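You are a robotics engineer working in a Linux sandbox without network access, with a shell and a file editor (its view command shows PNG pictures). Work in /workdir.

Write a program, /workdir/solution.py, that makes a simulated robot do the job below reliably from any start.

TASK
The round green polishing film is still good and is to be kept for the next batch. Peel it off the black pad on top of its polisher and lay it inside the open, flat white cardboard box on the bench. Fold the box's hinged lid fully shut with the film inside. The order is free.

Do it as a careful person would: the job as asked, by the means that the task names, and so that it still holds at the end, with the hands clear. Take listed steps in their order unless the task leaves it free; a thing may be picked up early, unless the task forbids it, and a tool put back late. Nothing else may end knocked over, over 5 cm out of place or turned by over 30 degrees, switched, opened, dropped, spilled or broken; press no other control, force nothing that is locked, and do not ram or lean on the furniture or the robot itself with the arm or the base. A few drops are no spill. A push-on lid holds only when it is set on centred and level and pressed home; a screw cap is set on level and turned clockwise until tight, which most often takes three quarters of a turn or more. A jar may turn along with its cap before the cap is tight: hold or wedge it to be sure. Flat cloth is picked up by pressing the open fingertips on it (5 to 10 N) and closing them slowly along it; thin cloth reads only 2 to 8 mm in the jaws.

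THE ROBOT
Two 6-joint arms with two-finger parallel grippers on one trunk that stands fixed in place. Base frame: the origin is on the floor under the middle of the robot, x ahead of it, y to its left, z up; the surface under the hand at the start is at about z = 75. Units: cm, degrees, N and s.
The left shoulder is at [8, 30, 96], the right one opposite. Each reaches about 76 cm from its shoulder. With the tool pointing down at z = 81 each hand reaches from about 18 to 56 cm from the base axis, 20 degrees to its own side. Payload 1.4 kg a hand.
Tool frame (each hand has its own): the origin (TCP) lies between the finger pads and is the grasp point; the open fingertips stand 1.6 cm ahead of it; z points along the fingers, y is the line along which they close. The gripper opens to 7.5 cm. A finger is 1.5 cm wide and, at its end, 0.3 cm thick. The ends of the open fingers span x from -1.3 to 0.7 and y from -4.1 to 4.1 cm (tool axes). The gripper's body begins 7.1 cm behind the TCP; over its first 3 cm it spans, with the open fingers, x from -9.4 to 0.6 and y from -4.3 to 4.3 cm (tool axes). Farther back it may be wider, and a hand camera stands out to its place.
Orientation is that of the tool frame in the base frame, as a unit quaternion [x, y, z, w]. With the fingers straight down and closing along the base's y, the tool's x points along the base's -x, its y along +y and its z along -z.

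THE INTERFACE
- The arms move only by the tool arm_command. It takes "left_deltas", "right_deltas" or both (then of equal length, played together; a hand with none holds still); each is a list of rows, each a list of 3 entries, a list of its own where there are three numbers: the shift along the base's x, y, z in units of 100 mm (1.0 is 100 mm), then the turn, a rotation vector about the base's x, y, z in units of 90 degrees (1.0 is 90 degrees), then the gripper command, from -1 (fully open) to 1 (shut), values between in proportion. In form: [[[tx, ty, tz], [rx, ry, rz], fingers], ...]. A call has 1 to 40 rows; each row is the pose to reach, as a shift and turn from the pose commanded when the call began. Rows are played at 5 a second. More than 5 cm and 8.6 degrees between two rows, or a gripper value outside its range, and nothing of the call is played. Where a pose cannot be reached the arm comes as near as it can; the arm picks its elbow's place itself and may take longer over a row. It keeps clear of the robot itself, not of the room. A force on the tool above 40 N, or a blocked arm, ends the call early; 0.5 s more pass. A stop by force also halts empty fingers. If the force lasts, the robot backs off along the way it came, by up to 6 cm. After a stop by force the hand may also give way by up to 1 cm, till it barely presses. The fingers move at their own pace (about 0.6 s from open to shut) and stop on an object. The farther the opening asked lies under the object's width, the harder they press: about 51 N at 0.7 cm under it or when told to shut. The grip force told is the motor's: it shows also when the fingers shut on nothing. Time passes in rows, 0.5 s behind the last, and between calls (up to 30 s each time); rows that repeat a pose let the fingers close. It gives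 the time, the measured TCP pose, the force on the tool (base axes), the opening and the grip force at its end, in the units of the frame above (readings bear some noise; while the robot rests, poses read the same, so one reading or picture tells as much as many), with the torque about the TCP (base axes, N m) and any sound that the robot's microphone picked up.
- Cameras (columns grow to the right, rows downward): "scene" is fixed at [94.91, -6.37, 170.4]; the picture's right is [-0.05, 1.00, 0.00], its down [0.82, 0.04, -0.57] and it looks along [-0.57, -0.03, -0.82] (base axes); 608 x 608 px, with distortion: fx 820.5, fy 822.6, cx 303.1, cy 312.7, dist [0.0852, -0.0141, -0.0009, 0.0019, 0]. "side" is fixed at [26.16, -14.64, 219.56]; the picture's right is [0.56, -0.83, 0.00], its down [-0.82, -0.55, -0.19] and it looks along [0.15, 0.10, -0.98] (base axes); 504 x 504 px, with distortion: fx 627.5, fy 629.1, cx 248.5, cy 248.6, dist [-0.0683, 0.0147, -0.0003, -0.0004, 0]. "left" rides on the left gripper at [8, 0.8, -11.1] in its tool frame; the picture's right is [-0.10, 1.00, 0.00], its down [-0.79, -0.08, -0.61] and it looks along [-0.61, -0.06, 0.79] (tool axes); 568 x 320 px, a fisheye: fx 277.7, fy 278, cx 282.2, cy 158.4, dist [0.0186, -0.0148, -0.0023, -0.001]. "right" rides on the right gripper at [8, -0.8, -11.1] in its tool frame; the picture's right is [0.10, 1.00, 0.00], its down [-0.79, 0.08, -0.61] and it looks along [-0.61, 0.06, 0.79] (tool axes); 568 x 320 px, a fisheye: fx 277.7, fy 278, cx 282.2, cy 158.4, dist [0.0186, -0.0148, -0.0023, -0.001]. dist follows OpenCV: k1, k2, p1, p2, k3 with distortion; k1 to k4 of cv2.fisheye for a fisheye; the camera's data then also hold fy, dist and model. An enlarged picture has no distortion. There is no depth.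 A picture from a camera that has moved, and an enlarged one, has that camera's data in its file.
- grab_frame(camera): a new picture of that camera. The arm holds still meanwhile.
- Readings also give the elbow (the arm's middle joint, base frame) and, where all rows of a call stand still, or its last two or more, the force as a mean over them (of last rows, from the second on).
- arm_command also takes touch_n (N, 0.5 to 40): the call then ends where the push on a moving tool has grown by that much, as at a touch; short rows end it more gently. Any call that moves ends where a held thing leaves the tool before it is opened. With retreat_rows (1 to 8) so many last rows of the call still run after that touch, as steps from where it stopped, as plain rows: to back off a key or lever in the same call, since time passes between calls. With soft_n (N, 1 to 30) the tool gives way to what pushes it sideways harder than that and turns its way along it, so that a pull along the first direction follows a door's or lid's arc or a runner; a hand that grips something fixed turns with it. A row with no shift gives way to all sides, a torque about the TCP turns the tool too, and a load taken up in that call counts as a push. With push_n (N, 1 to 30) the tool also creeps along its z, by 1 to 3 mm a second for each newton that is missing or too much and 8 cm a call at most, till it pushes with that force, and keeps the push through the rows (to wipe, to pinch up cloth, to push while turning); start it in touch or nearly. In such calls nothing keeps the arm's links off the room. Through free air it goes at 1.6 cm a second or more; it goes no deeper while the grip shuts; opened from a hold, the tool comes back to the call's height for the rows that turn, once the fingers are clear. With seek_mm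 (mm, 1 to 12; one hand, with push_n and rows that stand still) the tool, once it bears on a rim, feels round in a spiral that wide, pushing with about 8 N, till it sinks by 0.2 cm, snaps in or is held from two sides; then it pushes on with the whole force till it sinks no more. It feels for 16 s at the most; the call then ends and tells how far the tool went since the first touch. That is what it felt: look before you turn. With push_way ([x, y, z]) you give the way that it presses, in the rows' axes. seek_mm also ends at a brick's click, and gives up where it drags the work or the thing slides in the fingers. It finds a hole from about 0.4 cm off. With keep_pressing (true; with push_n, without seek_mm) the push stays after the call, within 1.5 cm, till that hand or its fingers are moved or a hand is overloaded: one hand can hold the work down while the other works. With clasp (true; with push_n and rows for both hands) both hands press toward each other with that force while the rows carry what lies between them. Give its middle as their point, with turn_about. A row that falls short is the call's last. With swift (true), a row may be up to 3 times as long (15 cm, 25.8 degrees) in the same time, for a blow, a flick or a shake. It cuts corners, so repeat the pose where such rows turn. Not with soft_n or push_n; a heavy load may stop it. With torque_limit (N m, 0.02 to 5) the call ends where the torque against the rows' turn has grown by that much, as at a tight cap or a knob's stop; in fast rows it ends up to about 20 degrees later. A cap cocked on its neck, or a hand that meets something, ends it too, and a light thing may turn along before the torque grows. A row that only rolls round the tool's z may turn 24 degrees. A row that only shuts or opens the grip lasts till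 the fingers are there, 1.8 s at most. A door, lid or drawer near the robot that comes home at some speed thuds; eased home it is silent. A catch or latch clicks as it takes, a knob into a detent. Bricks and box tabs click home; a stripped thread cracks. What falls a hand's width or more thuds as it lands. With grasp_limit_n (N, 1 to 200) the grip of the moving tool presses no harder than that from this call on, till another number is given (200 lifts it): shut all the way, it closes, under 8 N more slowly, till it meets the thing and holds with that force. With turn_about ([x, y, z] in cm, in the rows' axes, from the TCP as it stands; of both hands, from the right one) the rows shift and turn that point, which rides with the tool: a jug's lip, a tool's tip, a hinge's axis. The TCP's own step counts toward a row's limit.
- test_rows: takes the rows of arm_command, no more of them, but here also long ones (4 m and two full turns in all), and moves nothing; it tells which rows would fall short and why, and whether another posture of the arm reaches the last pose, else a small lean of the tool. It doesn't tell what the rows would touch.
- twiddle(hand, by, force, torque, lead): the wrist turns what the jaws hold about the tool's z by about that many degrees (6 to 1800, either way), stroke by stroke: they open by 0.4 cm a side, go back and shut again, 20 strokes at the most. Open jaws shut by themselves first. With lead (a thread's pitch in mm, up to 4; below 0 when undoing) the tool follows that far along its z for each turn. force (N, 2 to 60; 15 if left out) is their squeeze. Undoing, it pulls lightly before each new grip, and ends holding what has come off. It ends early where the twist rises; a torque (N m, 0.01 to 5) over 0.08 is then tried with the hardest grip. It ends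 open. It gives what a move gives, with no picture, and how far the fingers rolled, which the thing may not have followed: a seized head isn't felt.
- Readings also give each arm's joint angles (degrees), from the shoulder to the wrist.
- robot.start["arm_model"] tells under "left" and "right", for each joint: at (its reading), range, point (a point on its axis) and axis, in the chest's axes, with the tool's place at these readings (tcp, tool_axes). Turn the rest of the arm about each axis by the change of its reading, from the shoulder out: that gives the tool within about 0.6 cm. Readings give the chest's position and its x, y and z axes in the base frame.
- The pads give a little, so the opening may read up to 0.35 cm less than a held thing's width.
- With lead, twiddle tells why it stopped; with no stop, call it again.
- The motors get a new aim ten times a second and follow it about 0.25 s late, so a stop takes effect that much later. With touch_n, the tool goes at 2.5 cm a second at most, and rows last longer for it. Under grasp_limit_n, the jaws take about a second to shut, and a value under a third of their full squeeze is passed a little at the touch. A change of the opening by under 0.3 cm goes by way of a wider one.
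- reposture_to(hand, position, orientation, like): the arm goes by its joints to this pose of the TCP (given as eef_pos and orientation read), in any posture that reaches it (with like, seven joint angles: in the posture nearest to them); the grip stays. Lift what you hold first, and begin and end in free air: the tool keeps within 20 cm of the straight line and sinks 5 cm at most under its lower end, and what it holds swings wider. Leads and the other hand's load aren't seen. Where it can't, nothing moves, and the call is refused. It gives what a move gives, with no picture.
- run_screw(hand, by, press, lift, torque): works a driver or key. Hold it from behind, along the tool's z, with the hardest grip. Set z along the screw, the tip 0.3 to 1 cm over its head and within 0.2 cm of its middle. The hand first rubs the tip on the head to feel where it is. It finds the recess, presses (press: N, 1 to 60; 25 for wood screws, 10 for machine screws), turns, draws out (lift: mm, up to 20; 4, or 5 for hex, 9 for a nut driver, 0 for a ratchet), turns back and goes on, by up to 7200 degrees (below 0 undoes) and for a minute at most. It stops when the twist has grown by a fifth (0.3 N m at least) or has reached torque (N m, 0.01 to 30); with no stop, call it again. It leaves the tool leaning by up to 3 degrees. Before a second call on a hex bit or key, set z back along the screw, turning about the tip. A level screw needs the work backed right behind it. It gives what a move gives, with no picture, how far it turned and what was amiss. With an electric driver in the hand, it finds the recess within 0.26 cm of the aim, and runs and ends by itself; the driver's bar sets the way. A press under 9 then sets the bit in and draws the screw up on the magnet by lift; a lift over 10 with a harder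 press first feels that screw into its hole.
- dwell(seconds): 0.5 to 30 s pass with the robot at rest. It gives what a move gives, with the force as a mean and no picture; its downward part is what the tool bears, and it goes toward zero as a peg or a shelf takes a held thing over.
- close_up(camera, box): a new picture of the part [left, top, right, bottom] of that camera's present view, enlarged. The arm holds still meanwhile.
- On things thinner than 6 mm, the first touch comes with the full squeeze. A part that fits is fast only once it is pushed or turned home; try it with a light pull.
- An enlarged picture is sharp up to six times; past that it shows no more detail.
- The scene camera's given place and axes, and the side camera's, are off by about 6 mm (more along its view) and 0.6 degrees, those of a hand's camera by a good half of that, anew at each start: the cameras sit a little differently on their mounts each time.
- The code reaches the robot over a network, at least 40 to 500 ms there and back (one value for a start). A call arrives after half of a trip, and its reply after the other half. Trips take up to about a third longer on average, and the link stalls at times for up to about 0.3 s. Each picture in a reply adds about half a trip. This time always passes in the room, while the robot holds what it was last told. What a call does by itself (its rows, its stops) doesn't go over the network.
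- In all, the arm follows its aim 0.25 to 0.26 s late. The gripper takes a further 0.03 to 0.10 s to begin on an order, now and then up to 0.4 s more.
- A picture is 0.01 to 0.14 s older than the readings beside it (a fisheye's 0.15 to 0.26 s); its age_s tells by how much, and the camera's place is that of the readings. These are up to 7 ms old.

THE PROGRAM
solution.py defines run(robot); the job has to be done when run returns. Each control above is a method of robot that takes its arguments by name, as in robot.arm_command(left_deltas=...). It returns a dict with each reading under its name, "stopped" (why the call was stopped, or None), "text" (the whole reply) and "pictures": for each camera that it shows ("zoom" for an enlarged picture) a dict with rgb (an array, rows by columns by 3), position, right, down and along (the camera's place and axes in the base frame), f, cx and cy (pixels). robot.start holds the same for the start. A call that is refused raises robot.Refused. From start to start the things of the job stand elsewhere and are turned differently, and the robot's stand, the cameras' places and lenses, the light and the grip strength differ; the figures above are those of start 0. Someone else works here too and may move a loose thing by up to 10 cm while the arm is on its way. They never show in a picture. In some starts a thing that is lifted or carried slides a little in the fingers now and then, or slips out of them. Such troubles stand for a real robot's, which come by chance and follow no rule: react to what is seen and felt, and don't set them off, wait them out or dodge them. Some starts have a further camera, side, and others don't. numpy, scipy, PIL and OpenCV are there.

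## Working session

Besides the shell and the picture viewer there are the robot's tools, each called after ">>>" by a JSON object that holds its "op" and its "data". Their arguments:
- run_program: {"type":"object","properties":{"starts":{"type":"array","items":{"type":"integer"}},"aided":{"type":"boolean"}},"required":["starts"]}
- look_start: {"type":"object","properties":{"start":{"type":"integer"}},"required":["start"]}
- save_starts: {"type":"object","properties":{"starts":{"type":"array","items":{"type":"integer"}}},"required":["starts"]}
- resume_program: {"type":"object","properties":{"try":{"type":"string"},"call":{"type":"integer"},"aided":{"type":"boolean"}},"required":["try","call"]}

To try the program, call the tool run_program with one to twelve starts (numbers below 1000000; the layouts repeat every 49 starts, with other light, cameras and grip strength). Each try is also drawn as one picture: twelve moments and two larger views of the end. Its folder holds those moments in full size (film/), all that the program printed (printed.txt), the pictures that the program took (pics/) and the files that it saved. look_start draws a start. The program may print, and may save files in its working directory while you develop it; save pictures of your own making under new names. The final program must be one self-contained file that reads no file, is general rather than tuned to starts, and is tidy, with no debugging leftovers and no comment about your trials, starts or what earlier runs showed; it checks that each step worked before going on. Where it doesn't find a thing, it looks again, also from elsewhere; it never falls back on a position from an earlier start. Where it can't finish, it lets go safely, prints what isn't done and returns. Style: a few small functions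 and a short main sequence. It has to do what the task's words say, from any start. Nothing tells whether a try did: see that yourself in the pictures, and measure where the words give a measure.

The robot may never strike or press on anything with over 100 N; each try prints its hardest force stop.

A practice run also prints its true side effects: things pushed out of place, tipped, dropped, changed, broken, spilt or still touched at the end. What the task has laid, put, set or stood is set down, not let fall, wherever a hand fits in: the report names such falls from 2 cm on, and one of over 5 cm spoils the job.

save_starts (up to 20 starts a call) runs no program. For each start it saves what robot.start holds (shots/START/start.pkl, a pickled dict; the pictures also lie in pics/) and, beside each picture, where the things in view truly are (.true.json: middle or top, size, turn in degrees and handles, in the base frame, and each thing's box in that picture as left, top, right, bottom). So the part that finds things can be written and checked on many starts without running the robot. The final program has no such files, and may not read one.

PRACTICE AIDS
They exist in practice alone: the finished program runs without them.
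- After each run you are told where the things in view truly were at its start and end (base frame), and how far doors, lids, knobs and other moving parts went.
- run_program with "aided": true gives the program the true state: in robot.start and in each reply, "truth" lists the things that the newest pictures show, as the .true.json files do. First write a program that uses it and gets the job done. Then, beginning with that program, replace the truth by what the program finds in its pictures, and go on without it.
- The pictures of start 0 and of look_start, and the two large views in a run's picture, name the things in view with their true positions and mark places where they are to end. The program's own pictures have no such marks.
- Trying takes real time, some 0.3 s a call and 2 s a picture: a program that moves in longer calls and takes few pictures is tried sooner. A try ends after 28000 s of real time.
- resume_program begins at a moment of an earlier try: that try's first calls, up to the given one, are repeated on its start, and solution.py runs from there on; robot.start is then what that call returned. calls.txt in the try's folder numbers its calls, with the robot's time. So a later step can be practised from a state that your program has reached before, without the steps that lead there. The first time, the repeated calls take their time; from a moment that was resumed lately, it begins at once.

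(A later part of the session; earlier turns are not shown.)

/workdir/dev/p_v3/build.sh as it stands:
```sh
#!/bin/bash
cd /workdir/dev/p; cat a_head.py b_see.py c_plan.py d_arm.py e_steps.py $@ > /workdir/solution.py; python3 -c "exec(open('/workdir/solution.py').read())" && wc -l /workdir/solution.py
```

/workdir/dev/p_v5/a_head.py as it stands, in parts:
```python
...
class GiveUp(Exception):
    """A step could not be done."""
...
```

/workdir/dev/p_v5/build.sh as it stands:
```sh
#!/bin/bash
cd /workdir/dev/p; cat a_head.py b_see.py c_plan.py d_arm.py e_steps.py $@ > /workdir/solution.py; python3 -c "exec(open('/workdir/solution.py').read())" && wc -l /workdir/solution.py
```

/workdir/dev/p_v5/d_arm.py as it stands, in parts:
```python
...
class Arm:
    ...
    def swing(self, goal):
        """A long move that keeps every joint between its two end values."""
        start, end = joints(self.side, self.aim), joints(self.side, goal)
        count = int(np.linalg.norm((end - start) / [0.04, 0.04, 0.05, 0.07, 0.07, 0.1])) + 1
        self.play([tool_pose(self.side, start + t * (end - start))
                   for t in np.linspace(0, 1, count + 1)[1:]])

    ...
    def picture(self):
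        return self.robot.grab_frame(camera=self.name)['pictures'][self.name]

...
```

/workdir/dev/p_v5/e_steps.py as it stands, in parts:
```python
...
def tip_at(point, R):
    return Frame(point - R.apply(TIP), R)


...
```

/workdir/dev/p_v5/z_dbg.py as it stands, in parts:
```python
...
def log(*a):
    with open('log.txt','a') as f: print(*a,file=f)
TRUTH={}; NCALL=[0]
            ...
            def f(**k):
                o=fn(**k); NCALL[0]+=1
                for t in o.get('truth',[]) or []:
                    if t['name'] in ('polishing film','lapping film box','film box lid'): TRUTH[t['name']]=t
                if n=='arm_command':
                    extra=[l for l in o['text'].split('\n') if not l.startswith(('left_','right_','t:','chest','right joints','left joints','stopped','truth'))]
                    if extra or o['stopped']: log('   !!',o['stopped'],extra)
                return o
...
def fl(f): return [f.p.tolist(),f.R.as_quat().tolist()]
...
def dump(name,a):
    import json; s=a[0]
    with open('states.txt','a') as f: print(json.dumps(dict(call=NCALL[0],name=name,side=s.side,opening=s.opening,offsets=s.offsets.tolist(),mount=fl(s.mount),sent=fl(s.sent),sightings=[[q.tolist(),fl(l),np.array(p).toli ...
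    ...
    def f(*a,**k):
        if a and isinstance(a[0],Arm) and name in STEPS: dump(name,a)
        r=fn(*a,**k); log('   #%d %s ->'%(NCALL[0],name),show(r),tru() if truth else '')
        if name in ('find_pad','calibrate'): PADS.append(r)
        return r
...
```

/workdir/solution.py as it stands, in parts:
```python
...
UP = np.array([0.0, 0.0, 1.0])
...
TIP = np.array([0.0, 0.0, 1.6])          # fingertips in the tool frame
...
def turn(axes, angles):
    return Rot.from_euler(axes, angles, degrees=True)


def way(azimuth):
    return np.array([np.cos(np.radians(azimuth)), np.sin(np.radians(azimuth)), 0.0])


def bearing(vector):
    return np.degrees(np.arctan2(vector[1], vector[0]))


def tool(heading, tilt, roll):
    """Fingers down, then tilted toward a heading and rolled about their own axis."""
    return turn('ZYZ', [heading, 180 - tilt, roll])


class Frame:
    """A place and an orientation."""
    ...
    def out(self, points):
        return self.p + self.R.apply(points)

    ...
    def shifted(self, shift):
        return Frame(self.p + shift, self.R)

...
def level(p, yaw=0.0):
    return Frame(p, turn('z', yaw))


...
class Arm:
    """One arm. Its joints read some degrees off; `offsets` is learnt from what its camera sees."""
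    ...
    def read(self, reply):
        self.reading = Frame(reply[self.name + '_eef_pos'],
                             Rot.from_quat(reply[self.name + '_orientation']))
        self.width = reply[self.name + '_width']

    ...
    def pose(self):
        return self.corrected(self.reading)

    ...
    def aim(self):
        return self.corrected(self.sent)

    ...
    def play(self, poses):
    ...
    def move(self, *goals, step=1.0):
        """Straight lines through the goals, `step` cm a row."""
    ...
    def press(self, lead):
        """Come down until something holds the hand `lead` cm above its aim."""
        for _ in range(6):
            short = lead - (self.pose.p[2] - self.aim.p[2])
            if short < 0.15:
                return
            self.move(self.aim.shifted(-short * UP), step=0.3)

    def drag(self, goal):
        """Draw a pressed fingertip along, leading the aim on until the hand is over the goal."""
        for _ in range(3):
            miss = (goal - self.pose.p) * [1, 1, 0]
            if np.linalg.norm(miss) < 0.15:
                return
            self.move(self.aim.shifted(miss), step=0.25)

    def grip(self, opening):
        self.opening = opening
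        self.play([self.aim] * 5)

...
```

>>> {"op": "resume_program", "data": {"try": "048_start2024", "call": 35, "aided": false}}

```text
start 2024: the program ran to its end; ended at 75 s after 2 calls; force stops 0; side effects: none; picture: runs/052_start2024/film.png
truly, at the start (base frame, cm): polishing film middle [71.8, -1.9, 101.9]; lapping film box middle [42.8, -10.0, 75.7], turned -27.0 degrees; film box lid middle [47.9, -0.2, 82.3], turned to 124.8 degrees (shut 0.0, open 125.0); waste water tub middle [51.0, -33.5, 80.0], turned -90.0 degrees; mains switch middle [53.4, 38.4, 78.5], turned to 12.0 degrees (shut -12.0, open 12.0); short-tailed cable coil middle [37.4, 47.3, 76.1], turned -90.0 degrees; bottle cap middle [56.3, 16.7, 90.2], turned -70.0 degrees; jog key middle [55.4, 45.6, 87.0], slid to -0.0 (shut 0.0, open 0.1); water bottle middle [56.3, 16.7, 82.8], turned -70.0 degrees; down key middle [55.4, 47.9, 87.0], slid to -0.0 (shut 0.0, open 0.1); masking tape roll middle [59.4, 27.3, 76.0], turned -60.0 degrees; up key middle [55.4, 50.1, 87.0], slid to -0.0 (shut 0.0, open 0.1); mains switch middle [53.9, -10.2, 78.5], turned to 12.0 degrees (shut -12.0, open 12.0); front right clamp lever middle [59.7, 37.4, 104.3], turned to 112.0 degrees (shut 0.0, open 115.0); mode key middle [55.4, 52.4, 87.0], slid to -0.0 (shut 0.0, open 0.1); start key middle [55.9, -7.5, 87.0], slid to -0.0 (shut 0.0, open 0.1)
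truly, at the end (base frame, cm): polishing film middle [69.8, -2.4, 101.9]; lapping film box middle [42.8, -10.0, 75.7], turned -27.0 degrees; film box lid middle [47.9, -0.2, 82.3], turned to 124.8 degrees (shut 0.0, open 125.0); rubber polishing pad middle [71.8, -2.0, 101.6], turned -90.0 degrees; platen crank middle [71.1, -2.2, 100.0], turned to 0.0 degrees (shut 0.0, open 360.0); platen middle [71.8, -1.9, 100.8], turned to -0.0 degrees (shut 0.0, open 360.0); front right clamp lever middle [61.9, -12.9, 104.3], turned to 0.0 degrees (shut 0.0, open 115.0); front left clamp lever middle [61.4, 8.6, 104.3], turned to 0.0 degrees (shut 0.0, open 115.0); back right clamp lever middle [80.1, -13.1, 104.3], turned to 0.0 degrees (shut 0.0, open 115.0); second fibre polisher middle [68.6, -2.2, 91.2], turned -91.0 degrees; back left clamp lever middle [80.8, 8.4, 104.3], turned to 0.0 degrees (shut 0.0, open 115.0); jog key middle [56.0, -3.0, 87.0], slid to -0.0 (shut 0.0, open 0.1); clear key middle [55.9, -5.3, 87.0], slid to -0.0 (shut 0.0, open 0.1); up key middle [56.0, 1.5, 87.0], slid to -0.0 (shut 0.0, open 0.1); start key middle [55.9, -7.5, 87.0], slid to -0.0 (shut 0.0, open 0.1); mode key middle [56.1, 3.7, 87.0], slid to -0.0 (shut 0.0, open 0.1)
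truly, parts that move: film box lid turns from 0 (shut) to 125 (open) degrees: 124.8 at the start, 124.8 to 124.8 on the way, 124.8 at the end; mains switch turns from -12 (shut) to 12 (open) degrees: 12 at the start, 12 to 12 on the way, 12 at the end; jog key slides from 0 (shut) to 1 (open) mm: -0 at the start, -0 to -0 on the way, -0 at the end; down key slides from 0 (shut) to 1 (open) mm: -0 at the start, -0 to -0 on the way, -0 at the end; up key slides from 0 (shut) to 1 (open) mm: -0 at the start, -0 to -0 on the way, -0 at the end; mains switch turns from -12 (shut) to 12 (open) degrees: 12 at the start, 12 to 12 on the way, 12 at the end; front right clamp lever turns from 0 (shut) to 115 (open) degrees: 112 at the start, 0 to 112 on the way, 0 at the end; mode key slides from 0 (shut) to 1 (open) mm: -0 at the start, -0 to -0 on the way, -0 at the end
```

```bash
cd /workdir/dev/p; cat > x_rem.py <<'E'
SHOTS=[]
CORNER=TIP+[.7,0,0]
def film_now(arm):
    arm.robot.grab_frame(camera='scene'); f=TRUTH['polishing film']; return np.array(f['centre']),f['top_z']
def about(pose,R,high,pad):
    c=pose.out(CORNER); c[2]=pad.p[2]+high
    return Frame(c-R.apply(CORNER),R)
def remedy(arm,pad,kind):
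    up=arm.aim; R=up.R; opening=arm.opening; back=-way(bearing(R.apply(UP)))
    if kind=='strip':
        arm.move(about(up,R,.3,pad),step=.3); arm.press(1.2); arm.grip(opening+3); arm.move(up,step=.5); arm.grip(opening)
    if kind=='press':
        arm.move(about(up,R,.3,pad),step=.3); arm.press(1.2); arm.move(up,step=.5)
    if kind=='roll':
        arm.move(about(up,R,.7,pad),step=.3)
        arm.move(*[about(up,R*turn('z',a),.7,pad) for a in (20,40,20,0,-20,-40,-20,0)]); arm.move(up,step=.5)
    if kind=='steep':
        arm.move(about(up,R,.5,pad),step=.3)
        arm.move(*[about(up,R*turn('y',a),.5,pad) for a in (10,20)]); arm.move(arm.aim.shifted(2*UP),up,step=.5)
    if kind=='flick':
        arm.move(about(up,R,.3,pad),step=.3); arm.play([up.shifted(1.5*UP)]*3); arm.move(up)
    if kind=='back':
        arm.move(about(up,R,.3,pad),step=.3); arm.press(1.2); arm.drag(arm.pose.p+1.2*back); arm.move(arm.aim.shifted(3*UP),up,step=.5)
    c,top=film_now(arm); log('EXP remedy',kind,c,top,'FREE' if top<102.3 else 'still'); return top<102.3
E
cat > x_free.py <<'E'
def _run(robot):
    arm=Arm(robot,-1); arm.offsets=np.radians([0,.1,0,-1.6,1.5,-1.6]); arm.opening=1.2; pad=level([67.88,-2.8,101.98],-.9); PADS.append(pad)
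    arm.sent=arm.reading.shifted([.14,.06,-.37])
    for kind in ('press','back','flick','roll','strip'):
        if remedy(arm,pad,kind): break
E
./build.sh z_dbg.py z_opt.py x_rem.py x_free.py; python3 - <<'E'
exec(open('/workdir/solution.py').read())
R=tool(0,72,0); print((R*turn('y',20)).apply(UP), R.apply(UP))
E
```

```text
1033 /workdir/solution.py
[ 0.79  0.   -0.62] [ 0.95  0.   -0.31]
```

>>> {"op": "resume_program", "data": {"try": "050_start2038", "call": 72, "aided": true}}

```text
start 2038: the program ran to its end; ended at 144 s after 31 calls; force stops 0; side effects: none; picture: runs/053_start2038/film.png
truly, at the start (base frame, cm): polishing film middle [66.8, -1.9, 101.9]; lapping film box middle [35.3, -0.8, 75.7], turned -180.0 degrees; film box lid middle [35.4, -11.9, 82.3], turned to 125.0 degrees (shut 0.0, open 125.0); waste water tub middle [46.0, -33.5, 80.0], turned -90.0 degrees; start key middle [50.4, 41.2, 87.0], slid to -0.0 (shut 0.0, open 0.1); mains switch middle [48.4, 38.4, 78.5], turned to 12.0 degrees (shut -12.0, open 12.0); clear key middle [50.4, 43.4, 87.0], slid to -0.0 (shut 0.0, open 0.1); bottle cap middle [51.3, 16.7, 90.2], turned -70.0 degrees; jog key middle [50.4, 45.6, 87.0], slid to -0.0 (shut 0.0, open 0.1); water bottle middle [51.3, 16.7, 82.8], turned -70.0 degrees; masking tape roll middle [54.4, 27.3, 76.0], turned -60.0 degrees; down key middle [50.4, 47.9, 87.0], slid to -0.0 (shut 0.0, open 0.1); short-tailed cable coil middle [32.4, 47.3, 76.1], turned -90.0 degrees; up key middle [50.4, 50.1, 87.0], slid to -0.0 (shut 0.0, open 0.1); front right clamp lever middle [54.7, 37.4, 104.3], turned to 112.0 degrees (shut 0.0, open 115.0); mains switch middle [48.9, -10.2, 78.5], turned to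 12.0 degrees (shut -12.0, open 12.0)
truly, at the end (base frame, cm): polishing film middle [66.8, -4.1, 101.9]; lapping film box middle [35.3, -0.8, 75.7], turned -180.0 degrees; film box lid middle [35.4, -11.9, 82.3], turned to 125.0 degrees (shut 0.0, open 125.0); rubber polishing pad middle [66.8, -2.0, 101.6], turned -90.0 degrees; platen middle [66.8, -1.9, 100.8], turned to -0.0 degrees (shut 0.0, open 360.0); platen crank middle [66.1, -2.2, 100.0], turned to 0.0 degrees (shut 0.0, open 360.0); front left clamp lever middle [56.4, 8.6, 104.3], turned to 0.0 degrees (shut 0.0, open 115.0); front right clamp lever middle [56.9, -12.9, 104.3], turned to 0.0 degrees (shut 0.0, open 115.0); back left clamp lever middle [75.8, 8.4, 104.3], turned to 0.0 degrees (shut 0.0, open 115.0); second fibre polisher middle [63.6, -2.2, 91.2], turned -91.0 degrees; back right clamp lever middle [75.1, -13.1, 104.3], turned to 0.0 degrees (shut 0.0, open 115.0); down key middle [51.0, -0.8, 87.0], slid to -0.0 (shut 0.0, open 0.1); up key middle [51.0, 1.5, 87.0], slid to -0.0 (shut 0.0, open 0.1); jog key middle [51.0, -3.0, 87.0], slid to -0.0 (shut 0.0, open 0.1); mode key middle [51.1, 3.7, 87.0], slid to -0.0 (shut 0.0, open 0.1); clear key middle [50.9, -5.3, 87.0], slid to -0.0 (shut 0.0, open 0.1)
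truly, parts that move: film box lid turns from 0 (shut) to 125 (open) degrees: 125 at the start, 125 to 125 on the way, 125 at the end; start key slides from 0 (shut) to 1 (open) mm: -0 at the start, -0 to -0 on the way, -0 at the end; mains switch turns from -12 (shut) to 12 (open) degrees: 12 at the start, 12 to 12 on the way, 12 at the end; clear key slides from 0 (shut) to 1 (open) mm: -0 at the start, -0 to -0 on the way, -0 at the end; jog key slides from 0 (shut) to 1 (open) mm: -0 at the start, -0 to -0 on the way, -0 at the end; down key slides from 0 (shut) to 1 (open) mm: -0 at the start, -0 to -0 on the way, -0 at the end; up key slides from 0 (shut) to 1 (open) mm: -0 at the start, -0 to -0 on the way, -0 at the end; front right clamp lever turns from 0 (shut) to 115 (open) degrees: 112 at the start, 0 to 112 on the way, 0 at the end
```

```bash
cd /workdir/runs; cut -c1-170 053_start2038/log.txt
```

```text
TRUE film [67.0, -1.9, 103.9] top 104.7 box [35.3, -0.8, 75.7] yaw -180.0 tilt 0 hinge -90 lid 125.0
#1 remedy:1017 r t 104.7 cmd [ 63.33  -1.71 103.43] lag [-0.13 -0.    1.01] dR [ 0.2 -0.3 -0. ] w 1.2 F [4.8 4.2 2.9] cl 2.4 el 47
#2 remedy:1017+ r t 105.6 cmd [ 63.33  -1.71 103.25] lag [-0.11 -0.02  0.95] dR [ 0.2 -0.3 -0. ] w 1.2 F [1.4 0.8 1.5] cl 2.4 el 50
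#3 remedy:1017+ r t 106.4 cmd [ 63.33  -1.71 103.  ] lag [-0.14  0.    0.92] dR [ 0.2 -0.1 -0. ] w 1.2 F [0.3 0.4 2.5] cl 2.4 el 51
#4 remedy:1017+ r t 107.2 cmd [ 63.33  -1.71 102.72] lag [-0.14 -0.02  0.96] dR [ 0.2 -0.3 -0. ] w 1.2 F [0.8 0.5 1.9] cl 2.4 el 51
#5 remedy:1017+ r t 108.0 cmd [ 63.33  -1.71 102.48] lag [-0.14 -0.02  1.02] dR [ 0.2 -0.3 -0. ] w 1.2 F [1.  1.1 1.3] cl 2.4 el 52
#6 remedy:1017+ r t 108.8 cmd [ 63.33  -1.71 102.3 ] lag [-0.11 -0.    1.08] dR [ 0.3 -0.3  0. ] w 1.2 F [1.8 1.8 3.6] cl 2.3 el 52
#7 remedy:1017 r t 110.6 cmd [ 63.33  -1.71 104.92] lag [-0.13 -0.05  0.28] dR [0.1 0.1 0.1] w 1.2 F [-7.2 -4.8 -3. ] cl 2.4 el 46
EXP remedy press [ 67.   -1.9 103.8] 104.7 still
#9 remedy:1027 r t 112.3 cmd [ 63.33  -1.71 103.43] lag [-0.08 -0.02  0.92] dR [ 0.3 -0.3  0. ] w 1.2 F [3.3 2.2 3.4] cl 2.4 el 47
#10 remedy:1027+ r t 113.1 cmd [ 63.33  -1.71 103.16] lag [-0.09 -0.01  0.97] dR [ 0.3 -0.2  0. ] w 1.2 F [1.6 1.6 2.2] cl 2.4 el 50
#11 remedy:1027+ r t 113.9 cmd [ 63.33  -1.71 102.93] lag [-0.1   0.    0.95] dR [ 0.2 -0.1 -0. ] w 1.2 F [0.4 1.5 1.5] cl 2.4 el 51
#12 remedy:1027+ r t 114.7 cmd [ 63.33  -1.71 102.68] lag [-0.12 -0.02  0.95] dR [ 0.2 -0.3 -0. ] w 1.2 F [0.3 0.9 2.4] cl 2.4 el 51
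#13 remedy:1027+ r t 115.5 cmd [ 63.33  -1.71 102.43] lag [-0.11  0.02  1.05] dR [ 0.3 -0.3  0. ] w 1.2 F [0.7 1.5 1.6] cl 2.4 el 52
#14 remedy:1027+ r t 117.1 cmd [ 62.13  -1.68 102.43] lag [0.58 0.08 0.92] dR [ 1.  -1.4  0.2] w 1.2 F [5.5 3.3 1.9] cl 2.4 el 53
#15 remedy:1027+ r t 118.3 cmd [ 61.44  -1.75 102.43] lag [0.61 0.03 0.93] dR [ 0.9 -1.2  0.2] w 1.2 F [6.1 4.2 1.9] cl 2.5 el 57
#16 remedy:1027 r t 121.2 cmd [ 63.33  -1.71 104.92] lag [-0.2  -0.04  0.49] dR [ 0.3 -0.1  0. ] w 1.2 F [-5.5 -4.1 -2.5] cl 2.4 el 46
EXP remedy back [ 66.8  -1.9 105.1] 105.9 still
#18 remedy:1025 r t 123.0 cmd [ 63.33  -1.71 103.43] lag [-0.15  0.03  1.07] dR [ 0.3 -0.3  0.1] w 1.2 F [0.1 0.5 1.2] cl 2.4 el 47
#19 remedy:1025 r t 124.2 cmd [ 63.33  -1.71 106.42] lag [-0.16 -0.03  0.36] dR [ 0.2  0.1 -0. ] w 1.2 F [-4.  -2.6 -1.2] cl 2.4 el 42
#20 remedy:1025 r t 125.2 cmd [ 63.33  -1.71 104.92] lag [-0.12  0.07  0.89] dR [ 0.3 -0.1 -0. ] w 1.2 F [3.3 2.5 3.2] cl 2.4 el 44
EXP remedy flick [ 66.9  -1.9 105.5] 106.3 still
#22 remedy:1019 r t 126.7 cmd [ 63.33  -1.71 103.83] lag [-0.08 -0.02  0.66] dR [ 0.3 -0.   0. ] w 1.2 F [6.2 4.3 2.8] cl 2.4 el 47
#23 remedy:1020 r t 133.7 cmd [ 63.33  -1.71 103.83] lag [ 0.03  0.21 -0.37] dR [-0.6  0.7  0.4] w 1.2 F [7.  4.8 1. ] cl 0.1 el 43
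#24 remedy:1020 r t 135.1 cmd [ 63.33  -1.71 104.92] lag [ 0.01  0.16 -1.03] dR [-0.8  1.1  0.4] w 1.2 F [-0.2  0.3 -2.6] cl 2.4 el 46
EXP remedy roll [ 66.5  -3.2 101.9] 102.3 still
#26 remedy:1015 r t 136.8 cmd [ 63.33  -1.71 103.43] lag [ 0.08  0.22 -0.04] dR [-0.3  0.3  0.5] w 1.2 F [6.3 4.8 1.4] cl 2.4 el 47
#27 remedy:1015+ r t 138.4 cmd [ 63.33  -1.71 102.2 ] lag [0.21 0.27 1.13] dR [ 0.6 -1.2  0.3] w 1.2 F [3.3 2.9 3. ] cl 2.3 el 50
#28 remedy:1015 r t 140.3 cmd [ 63.33  -1.71 102.2 ] lag [0.23 0.42 1.16] dR [ 1.1 -1.3  0.6] w 4.21 F [4.5 3.8 2.6] cl 1.2 el 52
#29 remedy:1015 r t 142.1 cmd [ 63.33  -1.71 104.92] lag [-0.08  0.15 -0.38] dR [-0.2  0.6  0.6] w 4.21 F [-2.5 -1.6 -2.8] cl 1.3 el 46
#30 remedy:1015 r t 143.9 cmd [ 63.33  -1.71 104.92] lag [-0.09  0.16 -0.19] dR [-0.2  0.5  0.5] w 1.2 F [ 0.4  0.7 -0.6] cl 2.4 el 46
EXP remedy strip [ 66.8  -4.1 101.9] 102.3 still
END TRUE film [66.8, -4.1, 101.9] top 102.3 box [35.3, -0.8, 75.7] yaw -180.0 tilt 0 hinge -90 lid 125.0
```

```bash
cd /workdir/dev/p; sed -i "s/('press','back','flick','roll','strip')/('strip','steep','strip')/" x_free.py; sed -i "s/arm.press(1.2)/arm.press(1.5)/g; s/'FREE' if top<102.3 else 'still'); return top<102.3/'FREE' if c[2]<102.3 else 'still'); return c[2]<102.3/" x_rem.py; ./build.sh z_dbg.py z_opt.py x_rem.py x_free.py
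```

```text
1033 /workdir/solution.py
```

>>> {"op": "resume_program", "data": {"try": "050_start2038", "call": 72, "aided": true}}

```text
start 2038: the program ran to its end; ended at 130 s after 20 calls; force stops 0; side effects: none; picture: runs/054_start2038/film.png
truly, at the start (base frame, cm): polishing film middle [66.8, -1.9, 101.9]; lapping film box middle [35.3, -0.8, 75.7], turned -180.0 degrees; film box lid middle [35.4, -11.9, 82.3], turned to 125.0 degrees (shut 0.0, open 125.0); waste water tub middle [46.0, -33.5, 80.0], turned -90.0 degrees; start key middle [50.4, 41.2, 87.0], slid to -0.0 (shut 0.0, open 0.1); mains switch middle [48.4, 38.4, 78.5], turned to 12.0 degrees (shut -12.0, open 12.0); clear key middle [50.4, 43.4, 87.0], slid to -0.0 (shut 0.0, open 0.1); bottle cap middle [51.3, 16.7, 90.2], turned -70.0 degrees; jog key middle [50.4, 45.6, 87.0], slid to -0.0 (shut 0.0, open 0.1); water bottle middle [51.3, 16.7, 82.8], turned -70.0 degrees; masking tape roll middle [54.4, 27.3, 76.0], turned -60.0 degrees; down key middle [50.4, 47.9, 87.0], slid to -0.0 (shut 0.0, open 0.1); short-tailed cable coil middle [32.4, 47.3, 76.1], turned -90.0 degrees; up key middle [50.4, 50.1, 87.0], slid to -0.0 (shut 0.0, open 0.1); front right clamp lever middle [54.7, 37.4, 104.3], turned to 112.0 degrees (shut 0.0, open 115.0); mains switch middle [48.9, -10.2, 78.5], turned to 12.0 degrees (shut -12.0, open 12.0)
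truly, at the end (base frame, cm): polishing film middle [67.3, -3.9, 101.9]; lapping film box middle [35.3, -0.8, 75.7], turned -180.0 degrees; film box lid middle [35.4, -11.9, 82.3], turned to 125.0 degrees (shut 0.0, open 125.0); rubber polishing pad middle [66.8, -2.0, 101.6], turned -90.0 degrees; platen middle [66.8, -1.9, 100.8], turned to -0.0 degrees (shut 0.0, open 360.0); platen crank middle [66.1, -2.2, 100.0], turned to 0.0 degrees (shut 0.0, open 360.0); front left clamp lever middle [56.4, 8.6, 104.3], turned to 0.0 degrees (shut 0.0, open 115.0); front right clamp lever middle [56.9, -12.9, 104.3], turned to 0.0 degrees (shut 0.0, open 115.0); back left clamp lever middle [75.8, 8.4, 104.3], turned to 0.0 degrees (shut 0.0, open 115.0); second fibre polisher middle [63.6, -2.2, 91.2], turned -91.0 degrees; back right clamp lever middle [75.1, -13.1, 104.3], turned to 0.0 degrees (shut 0.0, open 115.0); down key middle [51.0, -0.8, 87.0], slid to -0.0 (shut 0.0, open 0.1); up key middle [51.0, 1.5, 87.0], slid to -0.0 (shut 0.0, open 0.1); jog key middle [51.0, -3.0, 87.0], slid to -0.0 (shut 0.0, open 0.1); mode key middle [51.1, 3.7, 87.0], slid to -0.0 (shut 0.0, open 0.1); clear key middle [50.9, -5.3, 87.0], slid to -0.0 (shut 0.0, open 0.1)
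truly, parts that move: film box lid turns from 0 (shut) to 125 (open) degrees: 125 at the start, 125 to 125 on the way, 125 at the end; start key slides from 0 (shut) to 1 (open) mm: -0 at the start, -0 to -0 on the way, -0 at the end; mains switch turns from -12 (shut) to 12 (open) degrees: 12 at the start, 12 to 12 on the way, 12 at the end; clear key slides from 0 (shut) to 1 (open) mm: -0 at the start, -0 to -0 on the way, -0 at the end; jog key slides from 0 (shut) to 1 (open) mm: -0 at the start, -0 to -0 on the way, -0 at the end; down key slides from 0 (shut) to 1 (open) mm: -0 at the start, -0 to -0 on the way, -0 at the end; up key slides from 0 (shut) to 1 (open) mm: -0 at the start, -0 to -0 on the way, -0 at the end; front right clamp lever turns from 0 (shut) to 115 (open) degrees: 112 at the start, 0 to 112 on the way, 0 at the end
```

```bash
cd /workdir/runs; cut -c1-170 054_start2038/log.txt
```

```text
TRUE film [67.0, -1.9, 103.9] top 104.7 box [35.3, -0.8, 75.7] yaw -180.0 tilt 0 hinge -90 lid 125.0
#1 remedy:1015 r t 104.7 cmd [ 63.33  -1.71 103.43] lag [-0.11 -0.    1.06] dR [ 0.2 -0.3 -0. ] w 1.2 F [0.9 1.6 1.8] cl 2.4 el 47
#2 remedy:1015+ r t 105.7 cmd [ 63.33  -1.71 103.  ] lag [-0.1  -0.02  0.99] dR [ 0.2 -0.3 -0. ] w 1.2 F [3.6 3.3 3.3] cl 2.4 el 50
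#3 remedy:1015+ r t 106.7 cmd [ 63.33  -1.71 102.49] lag [-0.11 -0.    1.04] dR [ 0.3 -0.3  0. ] w 1.2 F [0.9 1.5 2.5] cl 2.4 el 51
#4 remedy:1015+ r t 107.7 cmd [ 63.33  -1.71 102.03] lag [-0.06  0.04  1.3 ] dR [ 0.5 -0.7  0.1] w 1.2 F [ 0.8 -0.9  1.6] cl 2.3 el 52
#5 remedy:1015+ r t 108.5 cmd [ 63.33  -1.71 101.83] lag [-0.01  0.09  1.49] dR [ 0.7 -0.9  0. ] w 1.2 F [1.3 1.3 2.9] cl 2.2 el 53
#6 remedy:1015 r t 110.3 cmd [ 63.33  -1.71 101.83] lag [-0.03  0.11  1.47] dR [ 0.6 -0.9 -0. ] w 4.2 F [ 0.3 -0.4  1.6] cl 1.2 el 53
#7 remedy:1015 r t 112.3 cmd [ 63.33  -1.71 104.92] lag [-0.14 -0.08  0.35] dR [-0.   0.2  0. ] w 4.19 F [-10.6  -7.   -3.4] cl 1.2 el 46
#8 remedy:1015 r t 114.6 cmd [ 63.33  -1.71 104.92] lag [-0.19 -0.01  0.25] dR [-0.1  0.3  0.4] w 1.21 F [-2.8 -2.5 -1.2] cl 2.4 el 46
EXP remedy strip [ 66.9  -2.4 104.6] 106.9 still
#10 remedy:1022 r t 116.3 cmd [ 63.33  -1.71 103.63] lag [-0.14  0.02  0.69] dR [0.  0.1 0.3] w 1.21 F [1.4 2.6 2.3] cl 2.4 el 47
#11 remedy:1023 r t 117.7 cmd [ 63.81  -1.71 104.01] lag [-2.35 -1.32 -1.7 ] dR [-0.4  0.1  0.6] w 1.21 F [3.7 1.8 0.6] cl 2.4 el 0
#12 remedy:1023 r t 120.3 cmd [ 63.33  -1.71 104.92] lag [ 0.1  -0.2  -0.33] dR [-0.2  0.7 -0.1] w 1.2 F [4.5 2.1 0.8] cl 2.4 el 0
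EXP remedy steep [ 66.8  -3.  103.3] 105.4 still
#14 remedy:1015 r t 122.0 cmd [ 63.33  -1.71 103.43] lag [ 0.14 -0.14  0.18] dR [-0.   0.5 -0.1] w 1.21 F [6.1 4.4 2.7] cl 2.4 el 47
#15 remedy:1015+ r t 123.7 cmd [ 63.33  -1.71 102.12] lag [0.3  0.01 1.23] dR [ 1.  -1.  -0.2] w 1.21 F [1.5 0.4 2.1] cl 2.3 el 50
#16 remedy:1015+ r t 124.5 cmd [ 63.33  -1.71 101.85] lag [0.35 0.04 1.49] dR [ 1.1 -1.2 -0.2] w 1.21 F [4.1 2.6 3.2] cl 2.2 el 53
#17 remedy:1015 r t 126.3 cmd [ 63.33  -1.71 101.85] lag [0.34 0.4  1.52] dR [ 1.7 -1.7  0.5] w 4.21 F [4.8 3.  3.5] cl 1.2 el 53
#18 remedy:1015 r t 128.3 cmd [ 63.33  -1.71 104.92] lag [-0.11  0.16 -0.06] dR [0.3 0.5 0.6] w 4.21 F [-3.6 -3.2 -4.4] cl 1.2 el 46
#19 remedy:1015 r t 130.2 cmd [ 63.33  -1.71 104.92] lag [-0.03  0.03 -0.1 ] dR [0.1 0.7 0.4] w 1.18 F [-3.5 -2.1 -0.8] cl 2.4 el 46
EXP remedy strip [ 67.3  -3.9 101.9] 102.0 FREE
END TRUE film [67.3, -3.9, 101.9] top 102.0 box [35.3, -0.8, 75.7] yaw -180.0 tilt 0 hinge -90 lid 125.0
```

```bash
cd /workdir/dev/p; cat > x_many.py <<'E'
SHOTS=[]
CORNER=TIP+[.7,0,0]
SETS=[(72,1.5),(66,1.5),(77,1.5),(72,2.1)]
def film_now(arm):
    arm.robot.grab_frame(camera='scene'); f=TRUTH['polishing film']; return np.array(f['centre']),f['top_z']
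def keep(arm,tag):
    import pickle
    pic=arm.picture(); pickle.dump((pic,fl(arm.reading),fl(arm.mount)),open('hand_%s_%d.pkl'%(tag,NCALL[0]),'wb'))
def rock(arm,low,angle):
    up=arm.aim
    arm.move(low,step=.3); arm.grip(2.5); arm.press(1.5)
    arm.move(*[Frame(arm.aim.p,up.R*turn('z',a)) for a in (angle,-angle,0)])
    arm.move(up,step=.5); arm.grip(0)
def stroke(arm,pad,start,shift,tilt,lead,tag):
    R=tool(pad.yaw,tilt,0); touch=tip_at(start-R.apply([.7,0,0]),R)
    arm.move(touch.shifted(3*UP),touch.shifted(1.5*UP)); arm.move(touch.shifted(.3*UP),step=.3); arm.press(lead)
    arm.drag(touch.p+shift)
    arm.move(touch.shifted(shift+3*UP),step=.5)
    if tag=='out': return
    c,top=film_now(arm); log('EXP',tag,tilt,lead,c,top,'CLING'*int(c[2]>102.3))
    if c[2]>102.3:
        keep(arm,'snag3'); arm.move(touch.shifted(shift+5*UP),step=.5); keep(arm,'snag5'); c,top=film_now(arm); log('EXP at5',c,top); arm.move(touch.shifted(shift+3*UP),step=.5)
        for angle in (15,15,25,25):
            rock(arm,touch.shifted(shift+.3*UP),angle); c,top=film_now(arm); log('EXP rock',angle,c,top,'FREE' if c[2]<102.3 else 'still')
            if c[2]<102.3: keep(arm,'free3'); break
        else: raise GiveUp('stuck')
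    elif tag=='first':
        keep(arm,'free3'); arm.move(touch.shifted(shift+5*UP),step=.5); keep(arm,'free5')
    return c
def peel_film(arm,pad):
    home,_=film_now(arm); out=-way(pad.yaw); R=tool(pad.yaw,72,0)
    arm.swing(tip_at(pad.p+10*out+9*UP,R)); arm.move(tip_at(pad.p+5*out+4*UP,R)); c=home
    c=stroke(arm,pad,pad.p+3*out,3*out,72,1.4,'first')
    for i in range(36):
        off=(c-home)*[1,1,0]
        if np.linalg.norm(off)>5.5: raise GiveUp('off')
        if off@out<1.5:
            stroke(arm,pad,pad.p+3*out,3*out,72,1.4,'out'); off=off+2.5*out
        c=stroke(arm,pad,pad.p+5.8*out,-off*min(1.0,3.3/np.linalg.norm(off)),*SETS[i%4],'in')
    raise GiveUp('end of experiment')
E
./build.sh z_dbg.py z_opt.py x_many.py
```

```text
1044 /workdir/solution.py
```

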